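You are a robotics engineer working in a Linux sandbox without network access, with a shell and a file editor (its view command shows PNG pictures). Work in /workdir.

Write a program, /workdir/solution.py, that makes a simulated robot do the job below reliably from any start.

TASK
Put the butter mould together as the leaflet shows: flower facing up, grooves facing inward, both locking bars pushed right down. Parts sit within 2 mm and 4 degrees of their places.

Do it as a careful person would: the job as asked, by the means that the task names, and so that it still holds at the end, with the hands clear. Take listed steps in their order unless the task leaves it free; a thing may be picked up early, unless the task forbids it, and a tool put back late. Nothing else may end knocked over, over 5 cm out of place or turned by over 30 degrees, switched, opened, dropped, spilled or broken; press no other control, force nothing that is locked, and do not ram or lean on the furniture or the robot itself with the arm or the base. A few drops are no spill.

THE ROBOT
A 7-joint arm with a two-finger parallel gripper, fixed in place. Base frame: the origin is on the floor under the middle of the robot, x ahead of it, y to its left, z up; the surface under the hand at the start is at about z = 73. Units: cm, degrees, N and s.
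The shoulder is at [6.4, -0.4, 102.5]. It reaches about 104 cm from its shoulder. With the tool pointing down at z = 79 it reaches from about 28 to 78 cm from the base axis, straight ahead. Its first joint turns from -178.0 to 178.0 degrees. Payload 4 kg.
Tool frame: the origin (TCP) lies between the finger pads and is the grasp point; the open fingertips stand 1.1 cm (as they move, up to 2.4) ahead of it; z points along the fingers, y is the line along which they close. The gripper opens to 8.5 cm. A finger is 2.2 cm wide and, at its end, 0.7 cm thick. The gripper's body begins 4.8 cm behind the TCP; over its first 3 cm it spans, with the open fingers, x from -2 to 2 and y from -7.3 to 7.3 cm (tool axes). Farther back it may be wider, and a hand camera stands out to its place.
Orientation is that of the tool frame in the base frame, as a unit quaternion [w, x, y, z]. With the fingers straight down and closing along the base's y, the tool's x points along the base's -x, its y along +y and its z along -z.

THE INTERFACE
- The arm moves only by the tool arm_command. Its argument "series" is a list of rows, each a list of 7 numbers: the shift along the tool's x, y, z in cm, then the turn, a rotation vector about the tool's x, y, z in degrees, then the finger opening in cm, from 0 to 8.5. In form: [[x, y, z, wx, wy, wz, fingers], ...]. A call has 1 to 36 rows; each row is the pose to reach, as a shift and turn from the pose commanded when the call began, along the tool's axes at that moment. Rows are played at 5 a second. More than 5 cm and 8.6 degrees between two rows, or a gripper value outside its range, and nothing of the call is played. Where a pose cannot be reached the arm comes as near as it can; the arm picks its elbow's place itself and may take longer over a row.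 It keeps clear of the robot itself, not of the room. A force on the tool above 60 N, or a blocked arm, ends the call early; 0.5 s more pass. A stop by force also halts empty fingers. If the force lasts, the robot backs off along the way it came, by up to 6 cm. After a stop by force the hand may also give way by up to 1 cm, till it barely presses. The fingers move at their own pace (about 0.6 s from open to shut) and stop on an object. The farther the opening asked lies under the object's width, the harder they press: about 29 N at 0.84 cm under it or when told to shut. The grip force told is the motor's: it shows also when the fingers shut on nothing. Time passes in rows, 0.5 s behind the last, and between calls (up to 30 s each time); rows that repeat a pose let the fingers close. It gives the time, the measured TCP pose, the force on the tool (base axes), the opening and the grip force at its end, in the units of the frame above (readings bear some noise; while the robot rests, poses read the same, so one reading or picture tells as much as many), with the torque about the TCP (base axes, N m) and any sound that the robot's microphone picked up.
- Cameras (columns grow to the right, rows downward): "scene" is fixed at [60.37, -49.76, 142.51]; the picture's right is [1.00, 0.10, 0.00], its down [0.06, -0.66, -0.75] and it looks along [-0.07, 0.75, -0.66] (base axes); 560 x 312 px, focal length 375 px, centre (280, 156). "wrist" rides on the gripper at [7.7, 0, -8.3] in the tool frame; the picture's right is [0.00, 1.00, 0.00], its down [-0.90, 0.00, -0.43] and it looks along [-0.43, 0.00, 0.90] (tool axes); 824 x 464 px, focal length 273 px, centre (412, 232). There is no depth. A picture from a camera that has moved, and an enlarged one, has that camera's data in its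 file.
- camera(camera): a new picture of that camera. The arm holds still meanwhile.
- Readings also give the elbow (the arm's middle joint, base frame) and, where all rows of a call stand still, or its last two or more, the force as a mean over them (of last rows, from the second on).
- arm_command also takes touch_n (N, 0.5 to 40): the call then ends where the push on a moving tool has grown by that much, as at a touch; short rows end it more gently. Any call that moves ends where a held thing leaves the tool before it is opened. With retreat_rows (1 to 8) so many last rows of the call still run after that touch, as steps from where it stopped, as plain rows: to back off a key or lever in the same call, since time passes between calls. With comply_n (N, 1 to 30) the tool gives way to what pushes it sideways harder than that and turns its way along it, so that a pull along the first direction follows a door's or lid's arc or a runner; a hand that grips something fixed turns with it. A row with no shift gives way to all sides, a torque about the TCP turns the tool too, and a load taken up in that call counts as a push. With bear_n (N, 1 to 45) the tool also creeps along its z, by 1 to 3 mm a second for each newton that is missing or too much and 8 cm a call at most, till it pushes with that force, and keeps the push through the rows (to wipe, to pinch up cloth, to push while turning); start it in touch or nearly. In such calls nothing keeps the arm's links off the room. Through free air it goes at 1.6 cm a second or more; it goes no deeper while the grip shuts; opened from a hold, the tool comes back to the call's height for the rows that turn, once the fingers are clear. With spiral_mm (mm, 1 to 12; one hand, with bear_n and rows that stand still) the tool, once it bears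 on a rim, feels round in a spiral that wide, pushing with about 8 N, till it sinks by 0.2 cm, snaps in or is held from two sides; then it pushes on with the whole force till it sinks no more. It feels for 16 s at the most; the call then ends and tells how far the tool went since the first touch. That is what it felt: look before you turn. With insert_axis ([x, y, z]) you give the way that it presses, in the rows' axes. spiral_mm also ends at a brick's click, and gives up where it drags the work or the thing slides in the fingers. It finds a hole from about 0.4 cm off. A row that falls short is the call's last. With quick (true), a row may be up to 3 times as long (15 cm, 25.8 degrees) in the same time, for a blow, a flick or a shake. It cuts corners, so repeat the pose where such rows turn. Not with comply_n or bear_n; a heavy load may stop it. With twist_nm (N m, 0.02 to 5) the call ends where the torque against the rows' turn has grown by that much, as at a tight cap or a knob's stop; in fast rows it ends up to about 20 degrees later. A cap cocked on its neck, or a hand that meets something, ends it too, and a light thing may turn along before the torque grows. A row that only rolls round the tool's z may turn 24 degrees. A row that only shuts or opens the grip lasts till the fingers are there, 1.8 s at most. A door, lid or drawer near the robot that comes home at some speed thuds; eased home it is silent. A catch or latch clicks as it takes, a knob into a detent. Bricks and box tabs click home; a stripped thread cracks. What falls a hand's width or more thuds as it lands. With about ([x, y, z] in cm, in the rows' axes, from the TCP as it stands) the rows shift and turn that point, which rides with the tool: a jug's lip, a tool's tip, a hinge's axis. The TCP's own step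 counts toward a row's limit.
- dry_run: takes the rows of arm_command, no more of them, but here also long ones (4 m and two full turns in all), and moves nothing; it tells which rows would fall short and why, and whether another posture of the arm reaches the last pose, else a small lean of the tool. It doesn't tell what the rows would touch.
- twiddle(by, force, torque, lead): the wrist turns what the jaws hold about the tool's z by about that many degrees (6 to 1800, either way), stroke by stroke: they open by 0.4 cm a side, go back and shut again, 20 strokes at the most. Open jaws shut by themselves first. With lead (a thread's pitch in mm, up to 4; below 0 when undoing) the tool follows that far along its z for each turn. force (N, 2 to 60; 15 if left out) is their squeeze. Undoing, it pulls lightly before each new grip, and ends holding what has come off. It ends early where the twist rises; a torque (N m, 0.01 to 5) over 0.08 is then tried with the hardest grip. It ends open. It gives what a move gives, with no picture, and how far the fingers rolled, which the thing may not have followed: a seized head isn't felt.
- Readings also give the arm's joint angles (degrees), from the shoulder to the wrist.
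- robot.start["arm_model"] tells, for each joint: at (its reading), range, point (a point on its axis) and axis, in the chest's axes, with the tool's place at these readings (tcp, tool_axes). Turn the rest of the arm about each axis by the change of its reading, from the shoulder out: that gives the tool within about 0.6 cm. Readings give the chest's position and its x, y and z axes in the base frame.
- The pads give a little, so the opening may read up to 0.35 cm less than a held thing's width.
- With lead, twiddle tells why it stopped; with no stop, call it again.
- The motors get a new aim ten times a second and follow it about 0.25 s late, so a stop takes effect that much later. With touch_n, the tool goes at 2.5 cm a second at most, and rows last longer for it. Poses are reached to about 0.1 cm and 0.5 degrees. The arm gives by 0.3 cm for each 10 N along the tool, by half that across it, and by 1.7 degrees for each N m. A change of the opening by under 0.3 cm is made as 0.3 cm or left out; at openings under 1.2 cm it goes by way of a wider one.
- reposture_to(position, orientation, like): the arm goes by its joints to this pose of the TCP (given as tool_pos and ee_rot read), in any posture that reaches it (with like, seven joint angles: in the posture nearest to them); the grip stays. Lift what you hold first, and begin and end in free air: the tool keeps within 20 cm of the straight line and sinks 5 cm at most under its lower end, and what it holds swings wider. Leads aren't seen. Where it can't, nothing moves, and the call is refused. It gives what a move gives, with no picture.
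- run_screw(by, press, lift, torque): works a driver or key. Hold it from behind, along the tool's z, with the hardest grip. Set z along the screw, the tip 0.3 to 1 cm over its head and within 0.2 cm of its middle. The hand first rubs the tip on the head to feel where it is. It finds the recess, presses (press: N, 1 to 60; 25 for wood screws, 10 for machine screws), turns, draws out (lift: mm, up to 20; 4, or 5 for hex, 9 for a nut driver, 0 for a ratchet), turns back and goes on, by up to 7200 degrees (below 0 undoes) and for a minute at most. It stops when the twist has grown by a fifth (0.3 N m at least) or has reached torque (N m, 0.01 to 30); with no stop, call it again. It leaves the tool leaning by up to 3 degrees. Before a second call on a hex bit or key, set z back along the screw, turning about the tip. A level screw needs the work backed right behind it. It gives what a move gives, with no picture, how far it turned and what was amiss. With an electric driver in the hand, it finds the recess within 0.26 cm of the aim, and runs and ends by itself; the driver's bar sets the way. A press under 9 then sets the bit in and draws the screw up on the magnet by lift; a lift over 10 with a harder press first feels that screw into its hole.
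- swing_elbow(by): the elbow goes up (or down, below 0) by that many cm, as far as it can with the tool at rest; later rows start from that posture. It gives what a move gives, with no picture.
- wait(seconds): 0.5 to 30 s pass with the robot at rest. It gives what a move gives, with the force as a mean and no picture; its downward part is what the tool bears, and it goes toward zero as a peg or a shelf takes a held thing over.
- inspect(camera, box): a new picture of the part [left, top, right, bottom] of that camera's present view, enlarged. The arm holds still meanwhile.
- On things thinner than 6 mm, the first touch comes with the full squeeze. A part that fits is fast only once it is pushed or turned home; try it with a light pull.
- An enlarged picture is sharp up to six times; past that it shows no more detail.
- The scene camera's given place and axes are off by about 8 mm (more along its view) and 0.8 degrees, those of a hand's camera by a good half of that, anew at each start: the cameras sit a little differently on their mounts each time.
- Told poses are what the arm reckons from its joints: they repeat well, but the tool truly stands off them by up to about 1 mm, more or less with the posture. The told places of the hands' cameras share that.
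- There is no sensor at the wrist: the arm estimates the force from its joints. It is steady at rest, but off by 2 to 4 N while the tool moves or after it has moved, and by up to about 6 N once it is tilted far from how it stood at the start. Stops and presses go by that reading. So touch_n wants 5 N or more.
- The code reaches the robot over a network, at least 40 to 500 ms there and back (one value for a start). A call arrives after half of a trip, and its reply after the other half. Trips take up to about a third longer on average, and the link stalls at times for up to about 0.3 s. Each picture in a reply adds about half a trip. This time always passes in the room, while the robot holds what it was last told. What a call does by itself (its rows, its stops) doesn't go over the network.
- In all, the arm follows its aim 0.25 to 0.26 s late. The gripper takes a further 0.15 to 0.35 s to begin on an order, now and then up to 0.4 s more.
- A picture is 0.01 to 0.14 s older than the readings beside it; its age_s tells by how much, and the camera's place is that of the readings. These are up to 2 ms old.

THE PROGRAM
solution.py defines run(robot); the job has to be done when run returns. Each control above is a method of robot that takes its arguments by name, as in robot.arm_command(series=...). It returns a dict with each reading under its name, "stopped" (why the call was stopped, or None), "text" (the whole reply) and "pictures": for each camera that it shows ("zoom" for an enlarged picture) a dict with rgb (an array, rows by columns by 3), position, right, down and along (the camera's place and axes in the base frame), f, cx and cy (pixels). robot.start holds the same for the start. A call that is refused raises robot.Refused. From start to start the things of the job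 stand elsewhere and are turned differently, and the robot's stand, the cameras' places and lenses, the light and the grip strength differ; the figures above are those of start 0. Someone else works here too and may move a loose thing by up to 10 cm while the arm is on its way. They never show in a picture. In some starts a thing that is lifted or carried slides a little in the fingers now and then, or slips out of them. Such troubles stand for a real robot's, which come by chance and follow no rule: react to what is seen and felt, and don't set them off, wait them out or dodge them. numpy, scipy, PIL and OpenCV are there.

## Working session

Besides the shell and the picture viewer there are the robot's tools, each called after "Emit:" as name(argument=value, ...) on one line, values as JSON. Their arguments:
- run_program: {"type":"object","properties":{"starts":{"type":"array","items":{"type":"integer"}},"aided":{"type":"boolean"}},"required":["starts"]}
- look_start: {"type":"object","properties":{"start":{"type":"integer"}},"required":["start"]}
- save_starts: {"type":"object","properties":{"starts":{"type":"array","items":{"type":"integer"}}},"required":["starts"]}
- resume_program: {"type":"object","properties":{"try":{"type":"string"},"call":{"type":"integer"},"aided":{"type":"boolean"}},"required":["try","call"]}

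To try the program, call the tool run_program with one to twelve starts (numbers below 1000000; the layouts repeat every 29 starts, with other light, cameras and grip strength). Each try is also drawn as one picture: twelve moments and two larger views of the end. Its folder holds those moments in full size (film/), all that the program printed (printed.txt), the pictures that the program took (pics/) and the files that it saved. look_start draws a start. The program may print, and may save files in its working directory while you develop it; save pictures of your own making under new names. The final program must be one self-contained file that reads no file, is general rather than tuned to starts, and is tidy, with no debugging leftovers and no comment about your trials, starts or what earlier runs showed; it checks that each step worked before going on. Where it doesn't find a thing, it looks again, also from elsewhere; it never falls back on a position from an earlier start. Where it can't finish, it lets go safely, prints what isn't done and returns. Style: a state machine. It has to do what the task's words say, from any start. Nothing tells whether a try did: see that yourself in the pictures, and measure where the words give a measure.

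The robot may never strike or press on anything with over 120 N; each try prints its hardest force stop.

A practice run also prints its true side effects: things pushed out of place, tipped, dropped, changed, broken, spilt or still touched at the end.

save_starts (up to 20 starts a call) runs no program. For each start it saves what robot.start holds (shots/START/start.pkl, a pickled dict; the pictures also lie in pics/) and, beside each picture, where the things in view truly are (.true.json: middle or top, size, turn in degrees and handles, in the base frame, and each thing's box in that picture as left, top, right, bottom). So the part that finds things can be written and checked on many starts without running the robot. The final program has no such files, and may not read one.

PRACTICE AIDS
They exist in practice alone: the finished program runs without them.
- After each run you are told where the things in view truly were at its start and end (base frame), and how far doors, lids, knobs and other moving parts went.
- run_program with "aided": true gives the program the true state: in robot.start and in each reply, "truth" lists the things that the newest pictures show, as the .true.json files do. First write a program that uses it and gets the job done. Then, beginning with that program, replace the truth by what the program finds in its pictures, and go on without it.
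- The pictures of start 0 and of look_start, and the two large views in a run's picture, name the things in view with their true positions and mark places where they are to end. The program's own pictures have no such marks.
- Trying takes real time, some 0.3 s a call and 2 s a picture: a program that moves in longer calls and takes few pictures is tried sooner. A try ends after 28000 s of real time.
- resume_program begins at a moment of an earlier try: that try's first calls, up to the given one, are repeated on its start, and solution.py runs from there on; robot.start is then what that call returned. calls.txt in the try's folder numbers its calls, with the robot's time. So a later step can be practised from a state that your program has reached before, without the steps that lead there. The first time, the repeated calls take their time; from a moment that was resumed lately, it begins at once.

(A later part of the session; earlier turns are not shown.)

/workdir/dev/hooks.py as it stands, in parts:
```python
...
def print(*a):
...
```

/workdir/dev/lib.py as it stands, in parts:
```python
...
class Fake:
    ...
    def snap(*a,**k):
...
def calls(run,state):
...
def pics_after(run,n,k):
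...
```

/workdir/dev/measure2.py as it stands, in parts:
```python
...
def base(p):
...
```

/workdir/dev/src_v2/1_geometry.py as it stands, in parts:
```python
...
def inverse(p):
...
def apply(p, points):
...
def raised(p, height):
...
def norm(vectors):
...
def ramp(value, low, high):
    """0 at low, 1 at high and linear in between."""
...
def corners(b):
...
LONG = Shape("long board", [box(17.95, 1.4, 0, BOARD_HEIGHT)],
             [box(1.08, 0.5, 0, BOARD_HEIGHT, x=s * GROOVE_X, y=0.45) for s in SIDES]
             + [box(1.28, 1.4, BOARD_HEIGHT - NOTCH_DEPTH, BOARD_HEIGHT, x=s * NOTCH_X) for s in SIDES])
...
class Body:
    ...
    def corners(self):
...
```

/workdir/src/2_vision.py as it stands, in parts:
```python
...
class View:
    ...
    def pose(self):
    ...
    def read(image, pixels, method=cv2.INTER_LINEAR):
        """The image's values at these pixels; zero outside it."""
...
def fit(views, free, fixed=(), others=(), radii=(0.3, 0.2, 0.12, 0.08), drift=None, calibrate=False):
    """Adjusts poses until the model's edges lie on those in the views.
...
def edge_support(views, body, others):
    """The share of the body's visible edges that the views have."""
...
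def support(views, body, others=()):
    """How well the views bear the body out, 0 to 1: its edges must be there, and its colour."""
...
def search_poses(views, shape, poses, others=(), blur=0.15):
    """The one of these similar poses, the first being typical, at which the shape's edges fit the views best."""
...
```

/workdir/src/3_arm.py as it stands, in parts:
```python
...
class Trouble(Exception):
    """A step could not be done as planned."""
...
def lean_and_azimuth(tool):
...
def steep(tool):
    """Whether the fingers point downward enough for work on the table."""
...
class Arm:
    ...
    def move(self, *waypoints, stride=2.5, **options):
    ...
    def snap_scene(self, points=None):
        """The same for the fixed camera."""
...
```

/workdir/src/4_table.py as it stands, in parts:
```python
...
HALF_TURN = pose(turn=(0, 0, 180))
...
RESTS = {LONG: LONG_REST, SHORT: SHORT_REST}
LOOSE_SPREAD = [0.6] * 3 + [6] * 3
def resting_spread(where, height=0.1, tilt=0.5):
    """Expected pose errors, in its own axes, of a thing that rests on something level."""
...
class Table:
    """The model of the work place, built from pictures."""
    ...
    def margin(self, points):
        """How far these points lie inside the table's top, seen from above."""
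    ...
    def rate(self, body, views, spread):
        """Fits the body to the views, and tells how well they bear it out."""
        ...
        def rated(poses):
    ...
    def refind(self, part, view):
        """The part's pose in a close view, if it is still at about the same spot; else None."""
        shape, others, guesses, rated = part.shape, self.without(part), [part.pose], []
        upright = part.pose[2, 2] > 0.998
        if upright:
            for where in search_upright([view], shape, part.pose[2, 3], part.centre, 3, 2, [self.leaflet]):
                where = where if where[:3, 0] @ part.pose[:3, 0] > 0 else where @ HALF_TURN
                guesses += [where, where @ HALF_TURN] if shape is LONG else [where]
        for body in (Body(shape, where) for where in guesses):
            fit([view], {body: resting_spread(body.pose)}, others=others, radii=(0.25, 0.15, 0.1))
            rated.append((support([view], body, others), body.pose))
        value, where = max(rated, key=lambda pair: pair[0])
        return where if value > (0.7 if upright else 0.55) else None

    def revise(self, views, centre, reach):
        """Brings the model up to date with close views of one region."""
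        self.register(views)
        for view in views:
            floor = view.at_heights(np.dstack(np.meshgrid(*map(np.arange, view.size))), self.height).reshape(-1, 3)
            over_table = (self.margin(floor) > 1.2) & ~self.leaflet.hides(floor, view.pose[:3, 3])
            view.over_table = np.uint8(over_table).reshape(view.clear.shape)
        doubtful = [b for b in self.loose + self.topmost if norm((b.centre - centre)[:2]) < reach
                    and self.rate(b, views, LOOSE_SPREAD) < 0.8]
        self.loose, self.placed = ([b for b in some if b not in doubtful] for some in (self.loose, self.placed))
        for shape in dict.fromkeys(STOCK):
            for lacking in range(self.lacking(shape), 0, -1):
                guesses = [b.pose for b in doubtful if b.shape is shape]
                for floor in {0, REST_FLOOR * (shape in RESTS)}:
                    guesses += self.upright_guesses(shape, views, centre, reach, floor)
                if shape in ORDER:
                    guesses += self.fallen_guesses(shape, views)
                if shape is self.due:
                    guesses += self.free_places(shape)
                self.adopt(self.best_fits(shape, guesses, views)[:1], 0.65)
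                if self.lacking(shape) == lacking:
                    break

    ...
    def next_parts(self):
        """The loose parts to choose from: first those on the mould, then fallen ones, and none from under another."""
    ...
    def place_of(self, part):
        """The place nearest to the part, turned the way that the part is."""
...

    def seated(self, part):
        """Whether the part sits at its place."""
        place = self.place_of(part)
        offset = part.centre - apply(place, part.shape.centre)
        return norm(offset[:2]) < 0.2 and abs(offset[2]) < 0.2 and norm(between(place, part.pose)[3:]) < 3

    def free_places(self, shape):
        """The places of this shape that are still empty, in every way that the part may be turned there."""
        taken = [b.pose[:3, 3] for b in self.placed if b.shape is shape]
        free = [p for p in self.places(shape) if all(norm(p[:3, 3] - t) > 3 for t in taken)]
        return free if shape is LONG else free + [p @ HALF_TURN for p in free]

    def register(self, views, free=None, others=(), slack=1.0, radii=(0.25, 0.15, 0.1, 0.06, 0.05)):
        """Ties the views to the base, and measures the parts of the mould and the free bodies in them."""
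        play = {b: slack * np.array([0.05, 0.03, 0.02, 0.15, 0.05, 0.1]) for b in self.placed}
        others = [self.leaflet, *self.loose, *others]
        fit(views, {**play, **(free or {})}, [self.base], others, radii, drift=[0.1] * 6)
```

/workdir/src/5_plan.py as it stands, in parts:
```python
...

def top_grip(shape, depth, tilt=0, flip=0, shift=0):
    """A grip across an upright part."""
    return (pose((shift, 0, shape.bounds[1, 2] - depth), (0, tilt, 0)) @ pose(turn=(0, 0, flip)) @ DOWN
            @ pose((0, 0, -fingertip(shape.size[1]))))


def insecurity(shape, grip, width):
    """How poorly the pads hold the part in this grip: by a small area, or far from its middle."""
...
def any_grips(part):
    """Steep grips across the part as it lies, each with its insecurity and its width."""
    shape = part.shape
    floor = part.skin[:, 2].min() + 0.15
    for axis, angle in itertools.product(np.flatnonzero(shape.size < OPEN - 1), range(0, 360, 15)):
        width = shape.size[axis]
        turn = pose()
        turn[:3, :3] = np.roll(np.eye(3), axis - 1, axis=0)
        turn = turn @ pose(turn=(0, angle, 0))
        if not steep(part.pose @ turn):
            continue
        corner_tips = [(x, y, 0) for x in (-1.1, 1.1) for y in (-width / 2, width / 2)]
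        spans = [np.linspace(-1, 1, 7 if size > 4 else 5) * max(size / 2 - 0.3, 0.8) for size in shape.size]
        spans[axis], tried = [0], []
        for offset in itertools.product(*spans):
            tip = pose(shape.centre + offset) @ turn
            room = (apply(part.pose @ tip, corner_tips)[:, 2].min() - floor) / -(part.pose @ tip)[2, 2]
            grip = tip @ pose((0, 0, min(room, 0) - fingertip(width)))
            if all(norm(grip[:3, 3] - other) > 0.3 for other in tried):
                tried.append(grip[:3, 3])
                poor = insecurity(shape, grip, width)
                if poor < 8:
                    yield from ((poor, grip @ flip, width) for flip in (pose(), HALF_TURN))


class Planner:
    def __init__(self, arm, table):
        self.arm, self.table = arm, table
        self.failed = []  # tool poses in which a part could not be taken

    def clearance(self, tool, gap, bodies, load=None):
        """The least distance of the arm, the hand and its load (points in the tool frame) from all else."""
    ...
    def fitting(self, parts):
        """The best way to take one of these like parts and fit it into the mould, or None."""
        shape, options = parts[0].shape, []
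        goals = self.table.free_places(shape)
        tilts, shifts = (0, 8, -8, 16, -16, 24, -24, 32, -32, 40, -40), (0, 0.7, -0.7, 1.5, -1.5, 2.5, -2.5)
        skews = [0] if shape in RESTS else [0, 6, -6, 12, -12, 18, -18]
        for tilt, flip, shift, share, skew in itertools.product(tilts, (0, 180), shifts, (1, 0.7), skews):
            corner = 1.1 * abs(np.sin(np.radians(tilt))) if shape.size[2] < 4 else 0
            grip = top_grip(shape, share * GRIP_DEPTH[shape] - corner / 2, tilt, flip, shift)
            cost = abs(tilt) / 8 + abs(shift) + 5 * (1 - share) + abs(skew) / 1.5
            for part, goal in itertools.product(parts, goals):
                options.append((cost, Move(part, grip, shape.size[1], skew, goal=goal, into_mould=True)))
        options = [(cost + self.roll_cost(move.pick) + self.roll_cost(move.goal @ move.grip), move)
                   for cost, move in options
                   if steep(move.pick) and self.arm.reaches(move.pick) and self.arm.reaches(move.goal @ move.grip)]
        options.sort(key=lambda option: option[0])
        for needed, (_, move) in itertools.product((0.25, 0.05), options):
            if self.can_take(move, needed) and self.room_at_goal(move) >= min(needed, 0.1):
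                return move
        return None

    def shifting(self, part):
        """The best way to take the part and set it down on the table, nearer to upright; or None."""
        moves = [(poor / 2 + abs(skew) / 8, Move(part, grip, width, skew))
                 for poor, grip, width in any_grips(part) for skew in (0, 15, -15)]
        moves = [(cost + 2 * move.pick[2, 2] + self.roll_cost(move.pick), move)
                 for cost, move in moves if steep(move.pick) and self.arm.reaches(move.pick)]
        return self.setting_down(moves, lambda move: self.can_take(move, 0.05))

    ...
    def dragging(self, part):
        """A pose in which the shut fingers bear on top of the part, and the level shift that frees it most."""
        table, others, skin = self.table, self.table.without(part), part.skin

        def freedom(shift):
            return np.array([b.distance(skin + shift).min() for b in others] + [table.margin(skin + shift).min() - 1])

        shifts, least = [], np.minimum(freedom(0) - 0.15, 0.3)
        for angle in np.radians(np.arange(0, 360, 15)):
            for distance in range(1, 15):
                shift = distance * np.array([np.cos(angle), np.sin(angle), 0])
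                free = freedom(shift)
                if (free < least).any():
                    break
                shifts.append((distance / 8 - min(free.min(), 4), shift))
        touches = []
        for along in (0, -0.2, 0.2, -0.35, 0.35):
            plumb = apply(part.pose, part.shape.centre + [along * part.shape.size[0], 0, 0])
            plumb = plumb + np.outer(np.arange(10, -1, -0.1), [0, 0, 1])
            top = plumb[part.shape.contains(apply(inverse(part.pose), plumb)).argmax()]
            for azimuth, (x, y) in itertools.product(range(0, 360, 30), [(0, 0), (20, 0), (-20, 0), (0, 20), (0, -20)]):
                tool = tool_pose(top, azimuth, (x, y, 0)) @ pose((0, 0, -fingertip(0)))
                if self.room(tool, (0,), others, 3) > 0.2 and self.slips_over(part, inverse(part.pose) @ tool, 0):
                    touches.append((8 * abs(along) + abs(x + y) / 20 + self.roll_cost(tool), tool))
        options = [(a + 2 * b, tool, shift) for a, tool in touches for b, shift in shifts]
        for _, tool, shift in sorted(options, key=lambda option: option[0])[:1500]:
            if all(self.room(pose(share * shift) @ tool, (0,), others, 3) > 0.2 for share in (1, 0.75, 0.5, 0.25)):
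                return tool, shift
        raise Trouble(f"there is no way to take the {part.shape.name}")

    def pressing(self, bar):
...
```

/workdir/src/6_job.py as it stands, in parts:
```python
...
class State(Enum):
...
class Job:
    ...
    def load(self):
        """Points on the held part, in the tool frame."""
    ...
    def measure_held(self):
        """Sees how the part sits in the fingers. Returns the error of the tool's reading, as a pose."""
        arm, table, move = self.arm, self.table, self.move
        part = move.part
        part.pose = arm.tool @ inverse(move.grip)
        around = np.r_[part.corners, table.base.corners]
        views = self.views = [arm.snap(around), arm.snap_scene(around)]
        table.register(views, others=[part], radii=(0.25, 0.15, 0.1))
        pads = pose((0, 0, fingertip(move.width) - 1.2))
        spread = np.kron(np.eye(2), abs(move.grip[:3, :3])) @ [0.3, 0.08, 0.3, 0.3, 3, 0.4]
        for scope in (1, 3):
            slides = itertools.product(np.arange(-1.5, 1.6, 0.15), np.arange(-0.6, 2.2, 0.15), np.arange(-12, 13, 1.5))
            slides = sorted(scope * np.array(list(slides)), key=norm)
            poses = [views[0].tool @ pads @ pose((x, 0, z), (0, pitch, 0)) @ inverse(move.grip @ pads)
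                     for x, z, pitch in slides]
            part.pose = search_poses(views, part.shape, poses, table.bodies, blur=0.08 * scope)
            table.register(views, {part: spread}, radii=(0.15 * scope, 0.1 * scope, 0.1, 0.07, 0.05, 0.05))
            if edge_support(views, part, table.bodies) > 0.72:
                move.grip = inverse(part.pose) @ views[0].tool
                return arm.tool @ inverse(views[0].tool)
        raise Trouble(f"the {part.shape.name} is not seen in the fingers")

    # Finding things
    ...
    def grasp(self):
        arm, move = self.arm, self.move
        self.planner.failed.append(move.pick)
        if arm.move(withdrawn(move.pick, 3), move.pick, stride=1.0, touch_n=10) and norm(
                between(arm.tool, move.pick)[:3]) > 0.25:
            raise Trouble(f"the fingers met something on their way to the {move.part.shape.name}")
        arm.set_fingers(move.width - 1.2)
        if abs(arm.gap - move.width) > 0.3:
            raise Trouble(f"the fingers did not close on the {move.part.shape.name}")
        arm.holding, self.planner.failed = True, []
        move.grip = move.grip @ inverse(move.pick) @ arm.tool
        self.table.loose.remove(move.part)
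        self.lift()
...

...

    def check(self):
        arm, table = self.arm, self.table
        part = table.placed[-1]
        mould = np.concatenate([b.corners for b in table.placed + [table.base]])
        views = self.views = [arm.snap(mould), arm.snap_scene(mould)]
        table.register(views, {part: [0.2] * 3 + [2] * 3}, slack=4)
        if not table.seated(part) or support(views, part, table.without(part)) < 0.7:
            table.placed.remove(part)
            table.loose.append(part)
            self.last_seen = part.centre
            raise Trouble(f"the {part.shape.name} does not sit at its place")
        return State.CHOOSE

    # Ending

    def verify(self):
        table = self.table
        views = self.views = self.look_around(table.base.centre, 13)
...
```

View /workdir/dev/a.png

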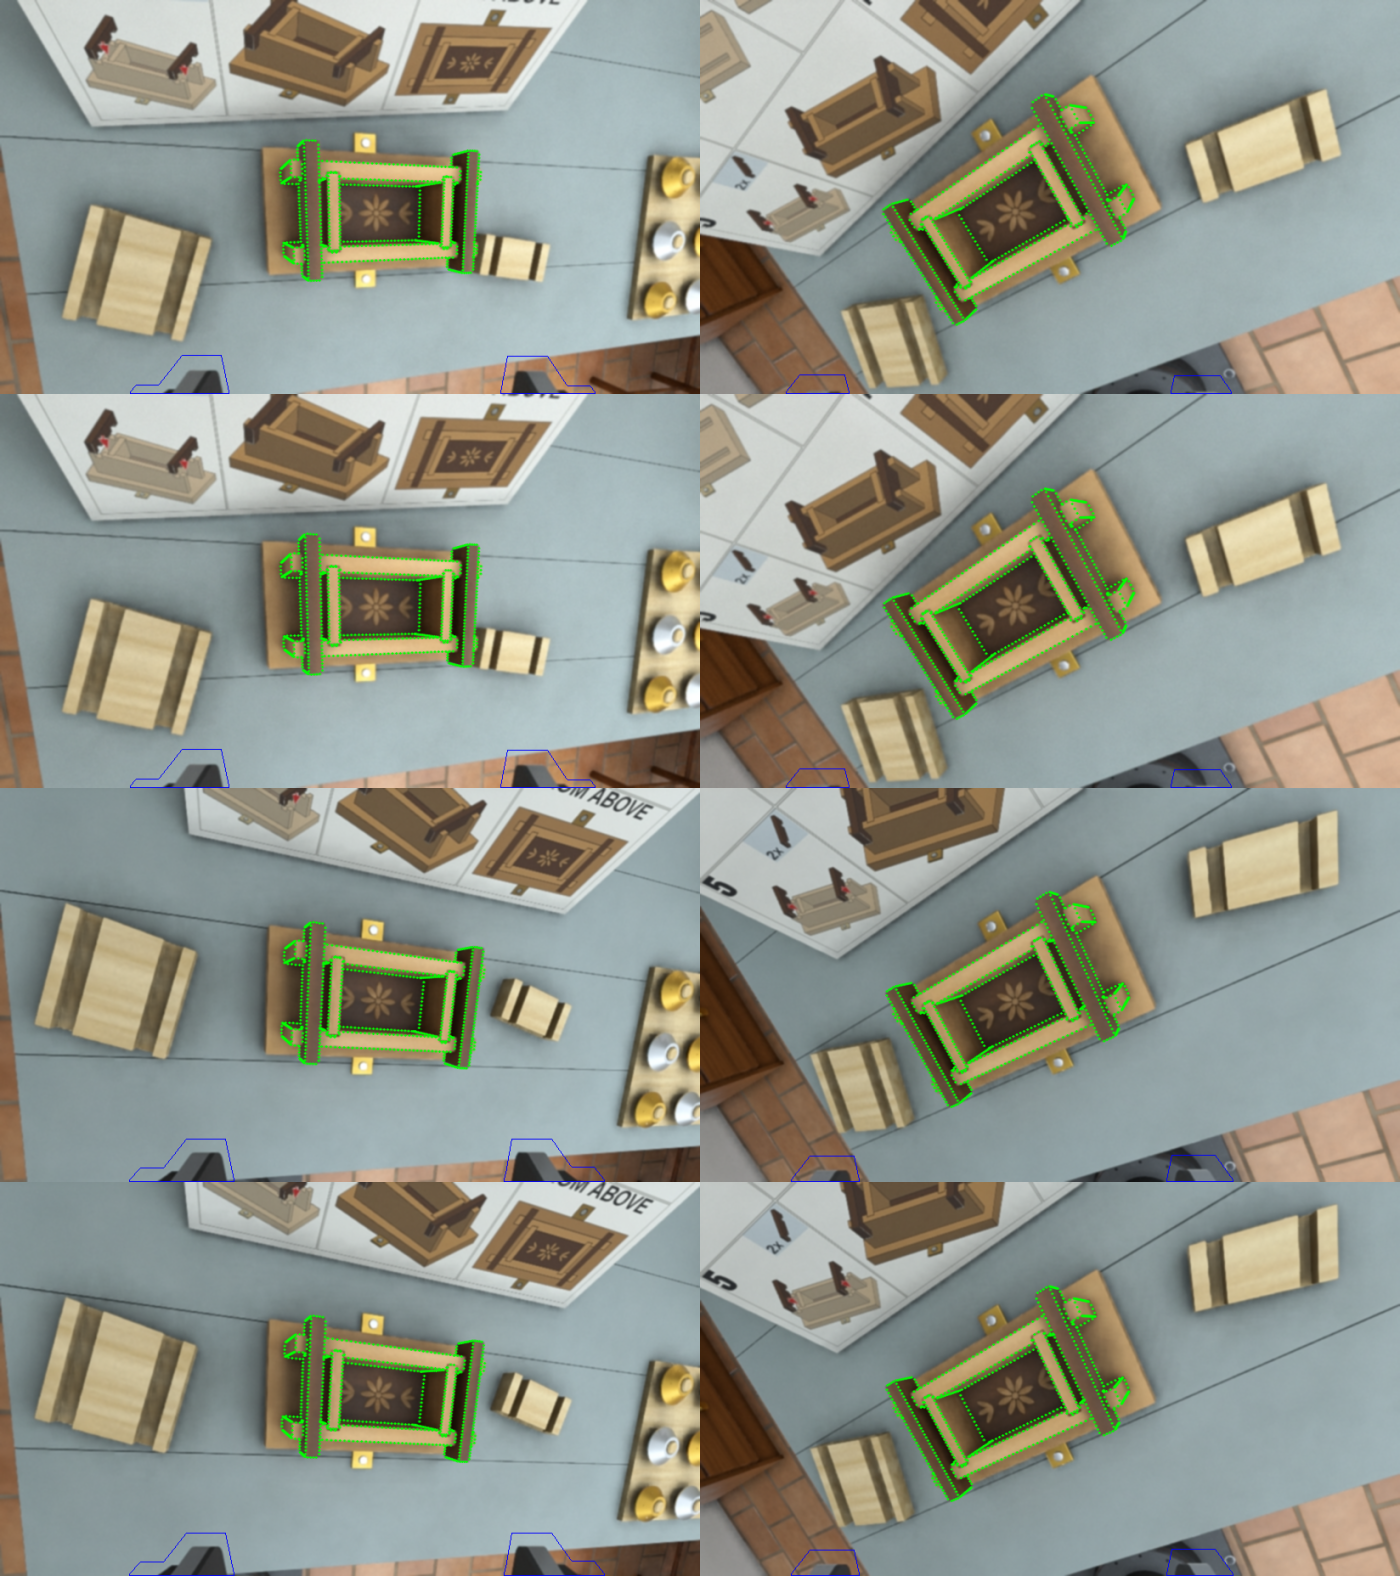

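```bash
cd /workdir && python - <<'E'
p='src/4_table.py'; s=open(p).read()
a=s.index('    def seated'); b=s.index('    def free_places')
s=s[:a]+'''    def seated(self, part):
        """Whether the part sits at its place, by the corners of its top."""
        top = corners(part.shape.bounds)[1::2]
        offsets = apply(part.pose, top) - apply(self.place_of(part), top)
        return norm(offsets[:, :2]).max() < 0.35 and abs(offsets[:, 2]).max() < 0.22

'''+s[b:]
s=s.replace('''        play = {b: slack''','''        for part in self.placed:
            if part.shape is not LONG:
                part.pose = self.place_of(part)
        play = {b: slack''')
s=s.replace('''        doubtful = [b for b in self.loose + self.topmost if norm((b.centre - centre)[:2]) < reach
                    and self.rate(b, views, LOOSE_SPREAD) < 0.8]
''','''        doubtful = [b for b in self.loose + self.topmost if norm((b.centre - centre)[:2]) < reach
                    and (self.rate(b, views, LOOSE_SPREAD) < 0.8 or b in self.placed and not self.seated(b))]
''')
s=s.replace('''            fit([view], {body: resting_spread(body.pose)}, others=others, radii=(0.25, 0.15, 0.1))
''','''            spread = resting_spread(body.pose) if upright else [0.05] * 3 + [0.5] * 3
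            fit([view], {body: spread}, others=others, radii=(0.25, 0.15, 0.1))
''')
open(p,'w').write(s)

p='src/6_job.py'; s=open(p).read()
s=s.replace('''        for scope in (1, 3):
            slides''','''        rated = []
        for scope in (1, 3):
            slides''')
s=s.replace('''            if edge_support(views, part, table.bodies) > 0.72:
                move.grip = inverse(part.pose) @ views[0].tool
                return arm.tool @ inverse(views[0].tool)
        raise Trouble(f"the {part.shape.name} is not seen in the fingers")
''','''            rated.append((edge_support(views, part, table.bodies), part.pose))
            if rated[-1][0] > 0.8:
                break
        value, part.pose = max(rated, key=lambda pair: pair[0])
        if value < 0.55:
            raise Trouble(f"the {part.shape.name} is not seen in the fingers")
        move.grip = inverse(part.pose) @ views[0].tool
        return arm.tool @ inverse(views[0].tool)
''')
open(p,'w').write(s)

p='src/5_plan.py'; s=open(p).read()
s=s.replace('''        skews = [0] if shape in RESTS else [0, 6, -6, 12, -12, 18, -18]
''','''        skews = [0] if shape in RESTS else skews_for(shape.size[1], 6)
''')
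s=s.replace('''def top_grip(''','''def skews_for(width, step):
    """The skews at which both pads still get at a part of this width."""
    return [skew for skew in sorted(range(-18, 19, step), key=abs) if abs(skew) * width < 36]


def top_grip(''')
s=s.replace("for skew in (0, 15, -15)]","for skew in skews_for(width, 18)]")
s=s.replace('''        if not steep(part.pose @ turn):
            continue
''','''        if not any(steep(part.pose @ turn @ pose(turn=(skew, 0, 0))) for skew in skews_for(width, 18)):
            continue
''')
a=s.index('        def freedom(shift):'); b=s.index('        touches = []')
s=s[:a]+'''        def gaps(shift):
            """From each point of the shifted part to each other body, and to the table's rim."""
            return np.array([b.distance(skin + shift) for b in others] + [table.margin(skin + shift) - 1])

        shifts, least = [], np.minimum(gaps(0).min(1) - 0.2, 0.3)
        for angle in np.radians(np.arange(0, 360, 10)):
            way = np.array([np.cos(angle), np.sin(angle), 0])
            tried = sum(norm(part.centre - start) < 1.5 and way @ old_way > 0.7 for start, old_way in self.drags)
            for distance in range(1, 15):
                free = gaps(distance * way)
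                if (free.min(1) < least).any():
                    break
                cramped = np.sqrt(np.mean(ramp(free.min(0), 4, 0) ** 2))
                shifts.append((8 * cramped + distance / 10 + max(3 - distance, 0) + 3 * tried, distance * way))
'''+s[b:]
s=s.replace('''                return tool, shift
        raise Trouble(f"there is no way''','''                self.drags.append((part.centre, shift / norm(shift)))
                return tool, shift
        raise Trouble(f"there is no way''')
s=s.replace('''        self.failed = []  # tool poses in which a part could not be taken
''','''        self.failed = []  # tool poses in which a part could not be taken
        self.drags = []   # from where and which way parts have been dragged
''')
open(p,'w').write(s)
E
cat > dev/t_x.py <<'E'
exec(open('/workdir/dev/lib.py').read())
for a in sys.argv[1:]:
    name,n=a.split(':'); j=load(name,n); t=j.table; P=j.planner
    b=t.next_parts()[0]; o=[]; t0=time.time()
    for _ in range(7):
            mv=P.fitting([b]) or P.shifting(b)
            if mv:
                o.append(('fit' if mv.into_mould else 'shift')+f"{norm(lean_and_azimuth(mv.pick)[0]):.0f}/{norm(lean_and_azimuth(mv.goal@mv.grip)[0]):.0f} w{mv.width:.1f}"+(f' sk{mv.skew}' if mv.skew else '')+f' p{insecurity(b.shape,mv.grip,mv.width):.1f}'); b.pose=mv.goal
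                if mv.into_mould: break
            else:
                try: tool,sh=P.dragging(b)
                except Trouble: o.append('STUCK');break
                o.append(f'drag{sh@t.base.pose[:3,:3]}'); b.pose=pose(sh)@b.pose
    print(a,' > '.join(o),round(time.time()-t0))
E
export OMP_NUM_THREADS=1 OPENBLAS_NUM_THREADS=1
(python dev/t_ver.py 016 017 018 019 > dev/o1.txt &  python dev/t_x.py 019_start14:065_choose 019_start16:031_choose 016_start3:$(basename $(ls runs/016_start3/s*_choose.pkl | tail -1) .pkl | cut -c2-) 018_start14:$(basename $(ls runs/018_start14/s*_choose.pkl | tail -1) .pkl | cut -c2-) > dev/o2.txt 2>&1; wait); cat dev/o1.txt dev/o2.txt
```

```text
016_start13 True 0.06/0.03/0.4/0.99 0.06/0.04/0.4/0.98 0.02/0.04/0.3/0.98 0.01/0.02/0.3/1.00 0.05/0.02/0.2/0.99 0.03/0.04/0.1/1.00 0.00/0.04/0.2/0.99
016_start5 True 0.03/0.05/0.1/0.99 0.05/0.02/0.2/0.98 0.02/0.01/0.4/0.99 0.01/0.02/0.2/1.00 0.02/0.02/0.2/0.99 0.02/0.03/0.2/0.99 0.00/0.03/0.1/0.99
016_start6 True 0.05/0.04/0.2/0.99 0.01/0.05/0.1/0.99 0.04/0.02/0.3/0.98 0.03/0.02/0.1/1.00 0.11/0.03/0.1/1.00 0.03/0.03/0.2/0.99 0.01/0.03/0.3/0.98
016_start7 True 0.04/0.03/0.3/0.96 0.02/0.03/0.3/0.96 0.05/0.03/0.2/0.98 0.07/0.01/0.1/0.99 0.05/-0.00/0.2/0.98 0.03/0.00/0.3/0.99 0.00/-0.00/0.1/0.98
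017_start10 True 0.02/0.05/0.2/0.99 0.05/0.02/0.2/0.96 0.05/0.02/0.2/0.98 0.09/0.01/0.2/0.95 0.06/0.00/0.1/0.98 0.03/-0.00/0.3/0.99 0.03/0.01/0.4/0.98
017_start12 True 0.05/0.02/0.3/0.99 0.02/0.01/0.1/0.98 0.07/0.02/0.4/0.97 0.08/0.01/0.2/0.97 0.02/-0.00/0.2/1.00 0.01/0.02/0.3/0.98 0.04/-0.00/0.3/0.99
017_start20 True 0.04/0.01/0.3/0.99 0.04/0.03/0.3/0.96 0.01/0.00/0.2/0.98 0.09/0.01/0.1/0.99 0.08/0.01/0.3/0.98 0.02/0.02/0.3/0.98 0.02/0.02/0.4/0.98
017_start24 True 0.04/0.05/0.3/0.97 0.05/0.03/0.2/0.96 0.03/0.05/0.2/0.98 0.03/0.03/0.1/0.99 0.04/0.01/0.2/0.94 0.03/-0.01/0.2/0.97 0.03/0.01/0.6/0.97
017_start28 True 0.05/0.02/0.4/0.99 0.01/0.05/0.1/0.97 0.02/0.03/0.2/0.99 0.04/0.02/0.1/1.00 0.01/0.02/0.1/0.99 0.01/0.03/0.1/0.98 0.01/0.02/0.1/0.99
017_start9 True 0.05/0.05/0.4/0.99 0.03/0.05/0.1/0.96 0.05/0.07/0.3/0.98 0.05/0.03/0.2/0.98 0.07/0.02/0.3/0.99 0.02/-0.00/0.5/0.97 0.04/-0.01/0.7/0.96
018_start19 True 0.04/0.03/0.2/0.99 0.03/0.05/0.1/0.99 0.01/0.03/0.2/0.97 0.03/0.03/0.2/0.98 0.09/0.02/0.2/1.00 0.03/0.02/0.3/0.98 0.02/0.02/0.3/0.98
018_start26 True 0.02/0.03/0.3/1.00 0.04/0.05/0.2/0.99 0.03/0.02/0.4/0.98 0.03/0.02/0.2/1.00 0.11/0.04/0.1/0.99 0.00/0.03/0.3/0.99 0.01/0.04/0.1/0.98
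019_start16 True 0.03/0.03/0.4/0.99 0.02/0.04/0.4/0.97 0.02/0.05/0.2/0.98 0.07/0.02/0.1/1.00 0.04/0.01/0.1/0.99 0.03/0.01/0.2/0.99 0.01/0.01/0.3/0.98
019_start2 True 0.02/0.00/0.3/0.99 0.03/0.05/0.4/0.97 0.04/0.07/0.1/0.97 0.03/0.02/0.1/0.98 0.06/0.01/0.2/0.99 0.01/-0.00/0.4/0.97 0.02/0.00/0.5/0.96
019_start23 True 0.02/0.04/0.4/0.98 0.05/0.02/0.1/0.97 0.05/0.02/0.2/0.98 0.02/0.03/0.2/0.99 0.09/-0.00/0.1/0.96 0.01/0.01/0.3/0.98 0.03/-0.01/0.4/0.99
019_start3 True 0.04/0.05/0.3/0.98 0.03/0.03/0.2/0.97 0.03/0.04/0.4/0.97 0.06/0.04/0.1/0.99 0.09/0.01/0.2/0.93 0.01/-0.01/0.3/0.96 0.01/0.01/0.7/0.97
019_start8 True 0.03/0.05/0.4/0.99 0.05/0.05/0.2/0.95 0.02/0.06/0.4/0.98 0.03/0.03/0.2/0.98 0.11/-0.01/0.1/0.91 0.01/-0.02/0.2/0.98 0.02/0.01/0.9/0.97
019_start14:065_choose shift51/60 w1.4 sk-18 p6.6 > fit58/32 w1.4 p0.8 5
019_start16:031_choose drag[ 2.33 -8.69  0.02] > fit1/0 w5.5 p0.6 43
016_start3:190_choose shift30/60 w3.0 p4.0 > fit58/32 w1.2 p1.4 3
018_start14:176_choose shift45/45 w1.2 sk18 p1.0 > fit58/32 w1.2 p1.4 7
```

```bash
cd /workdir && python - <<'E'
p='src/5_plan.py'; s=open(p).read()
s=s.replace('''                 for poor, grip, width in any_grips(part) for skew in skews_for(width, 18)]
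''','''                 for poor, grip, width in any_grips(part) for skew in skews_for(width, 18)
                 if poor < 3.5 + 2.5 * len(self.drags)]
''')
s=s.replace('''                poor = insecurity(shape, grip, width)
                if poor < 8:
                    yield from ((poor, grip @ flip, width) for flip in (pose(), HALF_TURN))
''','''                poor = insecurity(shape, grip, width)
                yield from ((poor, grip @ flip, width) for flip in (pose(), HALF_TURN))
''')
s=s.replace('''        raise Trouble(f"there is no way to take the {part.shape.name}")
''','''        self.drags.append((part.centre, np.zeros(3)))
        raise Trouble(f"there is no way to take the {part.shape.name}")
''')
open(p,'w').write(s)
p='src/6_job.py'; s=open(p).read()
s=s.replace("arm.holding, self.planner.failed = True, []","arm.holding, self.planner.failed, self.planner.drags = True, [], []")
open(p,'w').write(s)
E
cat > dev/t_sens.py <<'E'
exec(open('/workdir/dev/lib.py').read())
# would CHECK notice a part that stands too high?
_pl=Table.places
for name in sys.argv[1:]:
    run='/workdir/runs/'+name; o=[]
    for n in calls(run,'check'):
        r=''
        for dz in (0,.15,.3,.45,.6,1.0):
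            m=pics_after(run,n,1)[0]; j=load(name,m); part=j.table.placed[-1]
            Table.places=lambda s,sh: [raised(p,-dz*(sh is part.shape)) for p in _pl(s,sh)]
            j.table.placed=[b for b in j.table.placed if b.shape is not part.shape or b is part]
            part.pose=j.table.place_of(part)
            try: j.check(); r+='.'
            except Trouble: r+='X'
        o.append(part.shape.name[:3]+r)
    print(name,*o)
E
export OMP_NUM_THREADS=1 OPENBLAS_NUM_THREADS=1; (python dev/t_sens.py 017_start9 017_start10 017_start12 > dev/o1.txt & python dev/t_sens.py 017_start20 017_start24 019_start8 > dev/o2.txt; wait); cat dev/o1.txt dev/o2.txt; grep -h -A4 '^PRESS' runs/019_start{2,3,8}/trace.txt | grep touch_n | cut -c1-200
```

```text
017_start9 flo..XXXX lon..XXX. lon..XXX. end..XXXX end..XXXX loc..XXXX loc.XXXX.
017_start10 flo..XXXX lon..XX.. lon..XXX. end..XXXX end..XX.X loc..XXX. loc..XXX.
017_start12 flo..XXXX lon..XXXX lon.XXXXX end..XXXX end..XXXX loc..XXXX loc..XXX.
017_start20 flo..XXXX lon..XXXX lon..XXXX end..XXX. end..XXX. loc..XXX. loc..XXXX
017_start24 flo..XXXX lon..XXXX lon.XXXXX end..XXX. end..XXX. loc..XXXX loc..XXX.
019_start8 flo..XXXX lon..XXXX lon..XXXX end..XXXX end..XXXX loc..XXXX loc..XXXX
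  #218 arm_command n=15 [-0.01 -0.01  3.    0.06  0.06 -0.07  0.  ] {'touch_n': 20} -> [62.92, 22.6, 84.78] F [-4.0, -2.2, 14.9] gap 0.0 t 530.4   
  #209 arm_command n=15 [-0.02  0.03  3.01 -0.05  0.09 -0.05  0.  ] {'touch_n': 20} -> [45.31, 40.37, 84.81] F [-2.8, -2.6, 14.2] gap 0.0 t 504.1   
  #231 arm_command n=15 [ 0.01  0.01  3.   -0.01  0.    0.02  0.  ] {'touch_n': 20} -> [55.77, 29.92, 84.83] F [-3.5, -1.4, 14.5] gap 0.0 t 550.2   
  #174 arm_command n=15 [-0.01 -0.01  3.01  0.01 -0.03 -0.05  0.  ] {'touch_n': 20} -> [52.5, 40.21, 84.79] F [-2.9, -3.6, 13.0] gap 0.0 t 411.9   
  #196 arm_command n=15 [-0.02 -0.01  3.01  0.03  0.03  0.12  0.  ] {'touch_n': 20} -> [62.95, 29.73, 84.8] F [-3.1, -1.3, 13.1] gap 0.0 t 456.1   
```

```bash
cd /workdir && python - <<'E'
p='src/6_job.py'; s=open(p).read()
a=s.index('    def check(self)'); b=s.index('    # Ending')
s=s[:a]+'''    def check(self):
        arm, table = self.arm, self.table
        mould = np.concatenate([b.corners for b in table.placed + [table.base]])
        views = self.views = [arm.snap(mould), arm.snap_scene(mould)]
        part = table.placed.pop()
        table.register(views, others=[part], slack=4, radii=(0.25, 0.15, 0.1))
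        heights = [raised(table.place_of(part), height) for height in np.arange(0, 2, 0.1)]
        part.pose = search_poses(views, part.shape, heights, table.bodies, blur=0.08)
        table.register(views, {part: [0.2] * 3 + [1.5] * 3})
        if not table.seated(part) or support(views, part, table.bodies) < 0.7:
            table.loose.append(part)
            self.last_seen = part.centre
            raise Trouble(f"the {part.shape.name} does not sit at its place")
        table.placed.append(part)
        return State.CHOOSE

'''+s[b:]
open(p,'w').write(s)
E
export OMP_NUM_THREADS=1 OPENBLAS_NUM_THREADS=1; (python dev/t_sens.py 017_start9 017_start10 017_start12 > dev/o1.txt & python dev/t_sens.py 017_start20 017_start24 019_start8 > dev/o2.txt; wait); cat dev/o1.txt dev/o2.txt
cat > dev/t_chk.py <<'E'
exec(open('/workdir/dev/lib.py').read())
for run in sorted(sum((glob.glob('/workdir/runs/'+a+'*') for a in sys.argv[1:]),[])):
    name=os.path.basename(run); o=[]
    for n in calls(run,'check'):
        m=pics_after(run,n,1)[0]; j=load(name,m); t=j.table
        part=t.placed[-1]
        try: j.check(); r=''
        except Trouble: r='X'
        top=corners(part.shape.bounds)[1::2]; d=apply(part.pose,top)-apply(t.place_of(part),top)
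        o.append(f'{r}{norm(d[:,:2]).max():.2f}/{abs(d[:,2]).max():.2f}')
    print(name,*o)
E
(python dev/t_chk.py 016 018 > dev/o1.txt & python dev/t_chk.py 017 019 > dev/o2.txt; wait); cat dev/o1.txt dev/o2.txt
```

```text
017_start9 flo..XXXX lon..XXXX lon..XXXX end..XXXX end.XXXXX loc..XXXX loc..XXXX
017_start10 flo..XXXX lon..XXXX lon..XXXX end..XXXX end..XXXX loc..XXXX loc..XXXX
017_start12 flo..XXXX lon..XXXX lon..XXXX end..XXXX end..XXXX loc..XXXX loc..XXXX
017_start20 flo..XXXX lon..XXXX lon..XXXX end..XXXX end..XXXX loc..XXXX loc..XXXX
017_start24 flo..XXXX lon..XXXX lon..XXXX end..XXXX end..XXXX loc..XXXX loc..XXXX
019_start8 flo..XXXX lon..XXXX lon..XXXX end..XXXX end..XXXX loc..XXXX loc..XXXX
016_start13 0.02/0.05 0.06/0.05 0.06/0.07 0.05/0.02 0.04/0.04 0.04/0.05 0.03/0.04
016_start20 0.00/0.02 0.05/0.01 0.05/0.01 0.04/0.05 0.07/0.03 0.02/0.07
016_start3 0.07/0.06 0.03/0.08 0.04/0.04 0.03/0.03 0.06/0.07 0.04/0.06
016_start5 0.06/0.02 0.04/0.02 0.03/0.02 0.04/0.05 0.01/0.03 0.02/0.06 0.03/0.04
016_start6 0.05/0.09 0.02/0.05 0.03/0.06 0.03/0.03 0.03/0.02 0.04/0.06 0.02/0.07
016_start7 0.02/0.08 0.04/0.04 0.02/0.02 0.01/0.04 0.05/0.03 0.05/0.03 0.02/0.04
018_start14 0.06/0.02 0.08/0.06 0.02/0.10 0.02/0.05 0.05/0.08 0.03/0.08
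018_start16 0.06/0.05 0.05/0.03 0.05/0.01
018_start19 0.05/0.06 0.08/0.06 0.05/0.04 0.04/0.03 0.06/0.07 0.03/0.06 0.03/0.06
018_start2 0.05/0.02 0.04/0.05 0.06/0.08 0.04/0.01 0.04/0.06
018_start23 0.06/0.04 0.03/0.05 0.02/0.01 0.07/0.06 0.03/0.03 0.05/0.01
018_start26 0.05/0.05 0.03/0.01 0.03/0.02 0.04/0.03 0.07/0.05 0.05/0.07 0.07/0.05 0.01/0.06
017_start10 0.04/0.04 0.07/0.01 0.03/0.02 0.06/0.05 0.04/0.04 0.02/0.04 0.05/0.04
017_start12 0.03/0.13 0.05/0.02 0.02/0.04 0.04/0.06 0.03/0.05 0.02/0.05 0.03/0.04
017_start20 0.03/0.03 0.03/0.02 0.05/0.02 0.01/0.06 0.04/0.02 0.06/0.07 0.04/0.05
017_start24 0.05/0.03 0.06/0.08 0.03/0.07 0.05/0.06 0.04/0.01 0.04/0.03 0.03/0.02
017_start28 0.08/0.05 0.05/0.03 0.02/0.04 0.06/0.03 0.07/0.03 0.02/0.06 0.02/0.03
017_start9 0.03/0.02 0.09/0.03 0.04/0.04 0.05/0.03 0.04/0.05 0.01/0.03 0.04/0.07
019_start14 0.07/0.01 0.07/0.04
019_start16 0.04/0.04 0.04/0.04 0.04/0.06 0.03/0.04 0.04/0.06 0.04/0.04 0.02/0.05
019_start2 0.06/0.05 0.05/0.02 0.04/0.04 0.04/0.05 0.01/0.07 0.02/0.07 0.04/0.05
019_start23 0.05/0.02 0.05/0.03 0.02/0.03 0.07/0.06 0.04/0.03 0.01/0.05 0.02/0.02
019_start3 0.06/0.08 0.02/0.07 0.04/0.05 0.04/0.03 0.06/0.04 0.02/0.05 0.03/0.14
019_start8 0.07/0.08 0.08/0.12 0.02/0.09 0.06/0.06 0.05/0.04 0.02/0.05 0.05/0.05
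```

```bash
cd /workdir; ls; ls dev src; wc -l src/*; cat dev/build.sh; cat dev/cfg.py; cat dev/x_drop.py; cat dev/hooks.py
```

```text
dev
pics
runs
shots
solution.py
src
start0
dev:
a.png
b.png
basic.py
build.sh
cfg.py
collect.py
hooks.py
lib.py
measure.py
measure2.py
mont.py
o1.txt
o2.txt
sc0.png
sc1.png
sc2.png
sheet.py
showlog.py
src_v1
src_v2
sum.py
t_all.py
t_chk.py
t_dbg.py
t_fall.py
t_find.py
t_gap.py
t_held.py
t_lay.py
t_leaf.py
t_leaf2.py
t_lines.py
t_plan.py
t_ref.py
t_scene.py
t_search.py
t_sens.py
t_show.py
t_stock.py
t_tone.py
t_truth.py
t_ver.py
t_x.py
tr.sh
w0.pkl
w1.pkl
w10.pkl
w11.pkl
w12.pkl
w13.pkl
w14.pkl
w15.pkl
w16.pkl
w17.pkl
w18.pkl
w19.pkl
w2.pkl
w20.pkl
w21.pkl
w22.pkl
w23.pkl
w24.pkl
w25.pkl
w26.pkl
w27.pkl
w28.pkl
w3.pkl
w4.pkl
w5.pkl
w6.pkl
w7.pkl
w8.pkl
w9.pkl
world.py
wr0.png
wr1.png
wr2.png
x_drop.py
x_tol.py

src:
1_geometry.py
2_vision.py
3_arm.py
4_table.py
5_plan.py
6_job.py
  255 src/1_geometry.py
  397 src/2_vision.py
  219 src/3_arm.py
  306 src/4_table.py
  300 src/5_plan.py
  390 src/6_job.py
 1867 total
cd /workdir; cat src/*.py "$@" > solution.py; python -c "import ast;ast.parse(open('solution.py').read())"
SEED = 2; CHANCE = dict(FLOWER=0.9, LONG=0.2, SHORT=0.25, BAR=0.7)

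_grasp = Job.grasp
def grasp_(self):
    spy = self.robot; shape = self.move.part.shape
    if not hasattr(spy, 'rng'): spy.rng = np.random.default_rng(int(spy.start['pictures']['scene']['rgb'].sum()) + SEED); spy.count = {}
    k = (shape, len(self.table.placed)); first = k not in spy.count; spy.count[k] = 1
    spy.left = int(spy.rng.integers(3, 32)) if first and self.move.into_mould and spy.rng.random() < CHANCE[NAMES[id(shape)]] else None
    return _grasp(self)
Job.grasp = grasp_
def arm_command(self, **kw):
    real = Spy.__getattr__(self, 'arm_command'); arm = self.job.arm
    left = self.__dict__.get('left')
    if left is None or not arm.holding or kw.get('touch_n') == 6: 
        if kw.get('touch_n') == 6: self.left = None
        return real(**kw)
    S = kw['series']
    if left >= len(S) - 2:
        self.left = max(left - (len(S) - 2), 0); return real(**kw)
    self.left = None; wide = min(arm.gap + 1.0, 8.5)
    tail = (S + S[-1:] * 2)[left:left + 3]
    real(series=(S[:left] + [r[:6] + [wide] for r in tail + tail[-1:] * 2])[:36])
    r = dict(real(series=[[0] * 6 + [arm.opening]] * 5)); say('!FORCED at row', left, 'of', len(S))
    r['stopped'] = None if r['finger_gap'] > arm.opening + 0.3 and False else 'the held thing left the tool; the commanded pose is now the measured one'
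    return r
Spy.arm_command = arm_command

import pickle, time
np.set_printoptions(suppress=True, precision=2, linewidth=200)
OUT = []
def say(*a):
    OUT.append(' '.join(str(x) for x in a))
    open('trace.txt', 'a').write(OUT[-1] + '\n')
NAMES = {id(v): k for k, v in list(globals().items()) if isinstance(v, Shape)}
def pack(b):
    return None if b is None else (NAMES[id(b.shape)], b.pose.copy())
class Spy:
    def __init__(self, robot):
        self._r = robot; self.start = robot.start; self.Refused = robot.Refused; self.n = 0; self.pics = 0; self.job = None
    def __getattr__(self, k):
        if k in ('rng', 'left'): raise AttributeError(k)
        f = getattr(self._r, k)
        def g(**kw):
            r = f(**kw); self.n += 1
            if k in ('inspect', 'camera'):
                j = self.job; self.pics += 1
                pic = dict(list(r['pictures'].values())[0]); pic['rgb'] = cv2.imencode('.png', pic['rgb'])[1]
                pickle.dump(dict(pic=pic, gap=j.arm.gap, tool=j.arm.tool, elbow=j.arm.told_elbow, snap=snapshot(j), truth=r.get('truth')), open(f'v{self.n:03d}.pkl', 'wb'))
                say(f'  #{self.n} pic', kw['camera'], round(pic['f']))
            elif k != 'dry_run':
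                ser = kw.get('series', [[0] * 7])
                say(f'  #{self.n} {k} n={len(ser)}', np.array(ser[-1]), {a: b for a, b in kw.items() if a not in ('series', 'insert_axis')} or '', '->', r['tool_pos'], 'F', r['contact_force'], 'gap', r['finger_gap'], 't', r['clock'], r['joint angles'] if k == 'swing_elbow' else '', (r['stopped'] or '')[:60], r.get('sound') or '')
                open('texts.txt', 'a').write(f'#{self.n} ' + r['text'] + '\n')
            return r
        return g
def snapshot(j):
    t = j.table; m = j.move
    return dict(serror=j.arm.scene.error, mount=j.arm.camera.mount, error=j.arm.camera.error, cast=j.arm.camera.cast, height=t.height, base=pack(t.base), leaflet=pack(t.leaflet),
                loose=[pack(b) for b in t.loose], placed=[pack(b) for b in t.placed], holding=j.arm.holding, off=t.off_top and np.float16(t.off_top.data),
                opening=j.arm.opening, aim=j.arm.aim, seat=j.seat, last_seen=j.last_seen,
                move=m and dict(vars(m), part=pack(m.part)))
def restore(j, s):
    un = lambda p: None if p is None else Body(globals()[p[0]], p[1])
    t = j.table; c = j.arm.camera; j.arm.scene.error = s['serror']
    c.mount, c.error, c.cast, t.height, t.base, t.leaflet = s['mount'], s['error'], s['cast'], s['height'], un(s['base']), un(s['leaflet'])
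    t.loose, t.placed = ([un(p) for p in s[k]] for k in ('loose', 'placed'))
    t.loose += [un(p) for p in s.get('rests', [])]
    if s.get('off') is not None: t.off_top = cKDTree(s['off'])
    j.arm.holding, j.arm.opening, j.arm.aim, j.seat, j.last_seen = s['holding'], s['opening'], s['aim'], s['seat'], s.get('last_seen')
    if s['move']:
        part = un(s['move']['part'])
        part = next((b for b in t.loose + t.placed if b.shape is part.shape and np.allclose(b.pose, part.pose)), part)
        j.move = Move(**dict(dict(into_mould=True), **dict(s['move'], part=part)))
def rel(j, b):
    return between(j.table.base.pose, b.pose)
def tell(b): return f'{b.shape.name} {b.centre} yaw {bearing(b.pose[:3, 0]):.0f} up {b.pose[2, :3]}'
def wrap_state(name):
    f = getattr(Job, name)
    def g(self, *a):
        t = time.process_time()
        pickle.dump(dict(snapshot(self), state=name), open(f's{self.robot.n:03d}_{name}.pkl', 'wb'))
        say(name.upper(), self.move.part.shape.name if self.move else '')
        before = {b: b.pose for b in self.table.loose + self.table.placed}
        try:
            r = f(self, *a)
        except (Trouble, self.robot.Refused) as e:
            say('!' + str(e)); raise
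        finally:
            if name in ('check', 'verify'):
                for b in self.table.placed[-1 if name == 'check' else 0:] or self.table.loose[-1:]: say('  sits', b.shape.name, between(self.table.place_of(b), b.pose), 'sup', round(support(self.views, b, self.table.without(b)), 2))
        if name == 'calibrate': say('  base', as_vector(self.table.base.pose), 'H', as_vector(self.arm.camera.error))
        if name in ('calibrate', 'search'):
            for b in self.table.loose:
                if b not in before or norm(between(before[b], b.pose)[:3]) > 0.3: say('  found', tell(b), 'sup', round(support(self.views, b, self.table.without(b)), 2) if name == 'search' else '')
        if name == 'choose' and r is State.APPROACH: say('  ' + ('fit' if self.move.into_mould else 'shift'), self.move.part.shape.name, 'lean', round(norm(lean_and_azimuth(self.move.pick)[0])), round(norm(lean_and_azimuth(self.move.goal @ self.move.grip)[0])), 'w', self.move.width, 'open', self.move.opening, 'goal', between(self.table.base.pose, self.move.goal), 'rolls', round(self.arm.roll(self.move.pick)), round(self.arm.roll(self.move.goal @ self.move.grip)))
        if name == 'approach': say('  seen', between(before[self.move.part], self.move.part.pose))
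        if name in ('align', 'lower') and self.arm.holding: say('  off seat', between(self.seat @ inverse(self.move.grip), self.arm.tool @ inverse(self.move.grip)))
        if time.process_time() - t > 5: say('  cpu', round(time.process_time() - t, 1))
        return r
    setattr(Job, name, g)
for _s in State:
    if hasattr(Job, _s.name.lower()): wrap_state(_s.name.lower())
_mh = Job.measure_held
def mh(self, *a, **k):
    g = self.move.grip; r = _mh(self, *a, **k)
    say('  held change', between(inverse(g), inverse(self.move.grip)), 'sup', [round(support([v], self.move.part, self.table.bodies), 2) for v in self.views], 'drifts', *[as_vector(v.drift) for v in self.views])
    return r
Job.measure_held = mh
def print(*a):
    if 'Not done' in str(a[0]) or 'together' in str(a[0]) or 'Error' in str(a[0]) or 'not seen at' in str(a[0]): __import__('builtins').print(*a)
RESUME = None
def experiment(job):
    job.run(job.first)
def run(robot):
    import glob
    spy = Spy(robot)
    if RESUME:
        folder = glob.glob('/workdir/runs/' + RESUME[0])[0]
        spy.start = pickle.load(open(folder + '/start.pkl', 'rb'))
    job = spy.job = Job(spy); job.first = State.ORIENT
    pickle.dump(spy.start, open('start.pkl', 'wb'))
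    if RESUME:
        snap = pickle.load(open(glob.glob(f'{folder}/s{RESUME[1]}*.pkl')[0], 'rb'))
        restore(job, snap); spy.n = int(RESUME[1][:3])
        job.arm._note(spy.wait(seconds=0.5)); job.first = State[snap['state'].upper().replace('INSERT', 'LOWER')]
    try:
        experiment(job)
    except Exception:
        import traceback; say(traceback.format_exc()); print(OUT[-1][-300:])
```

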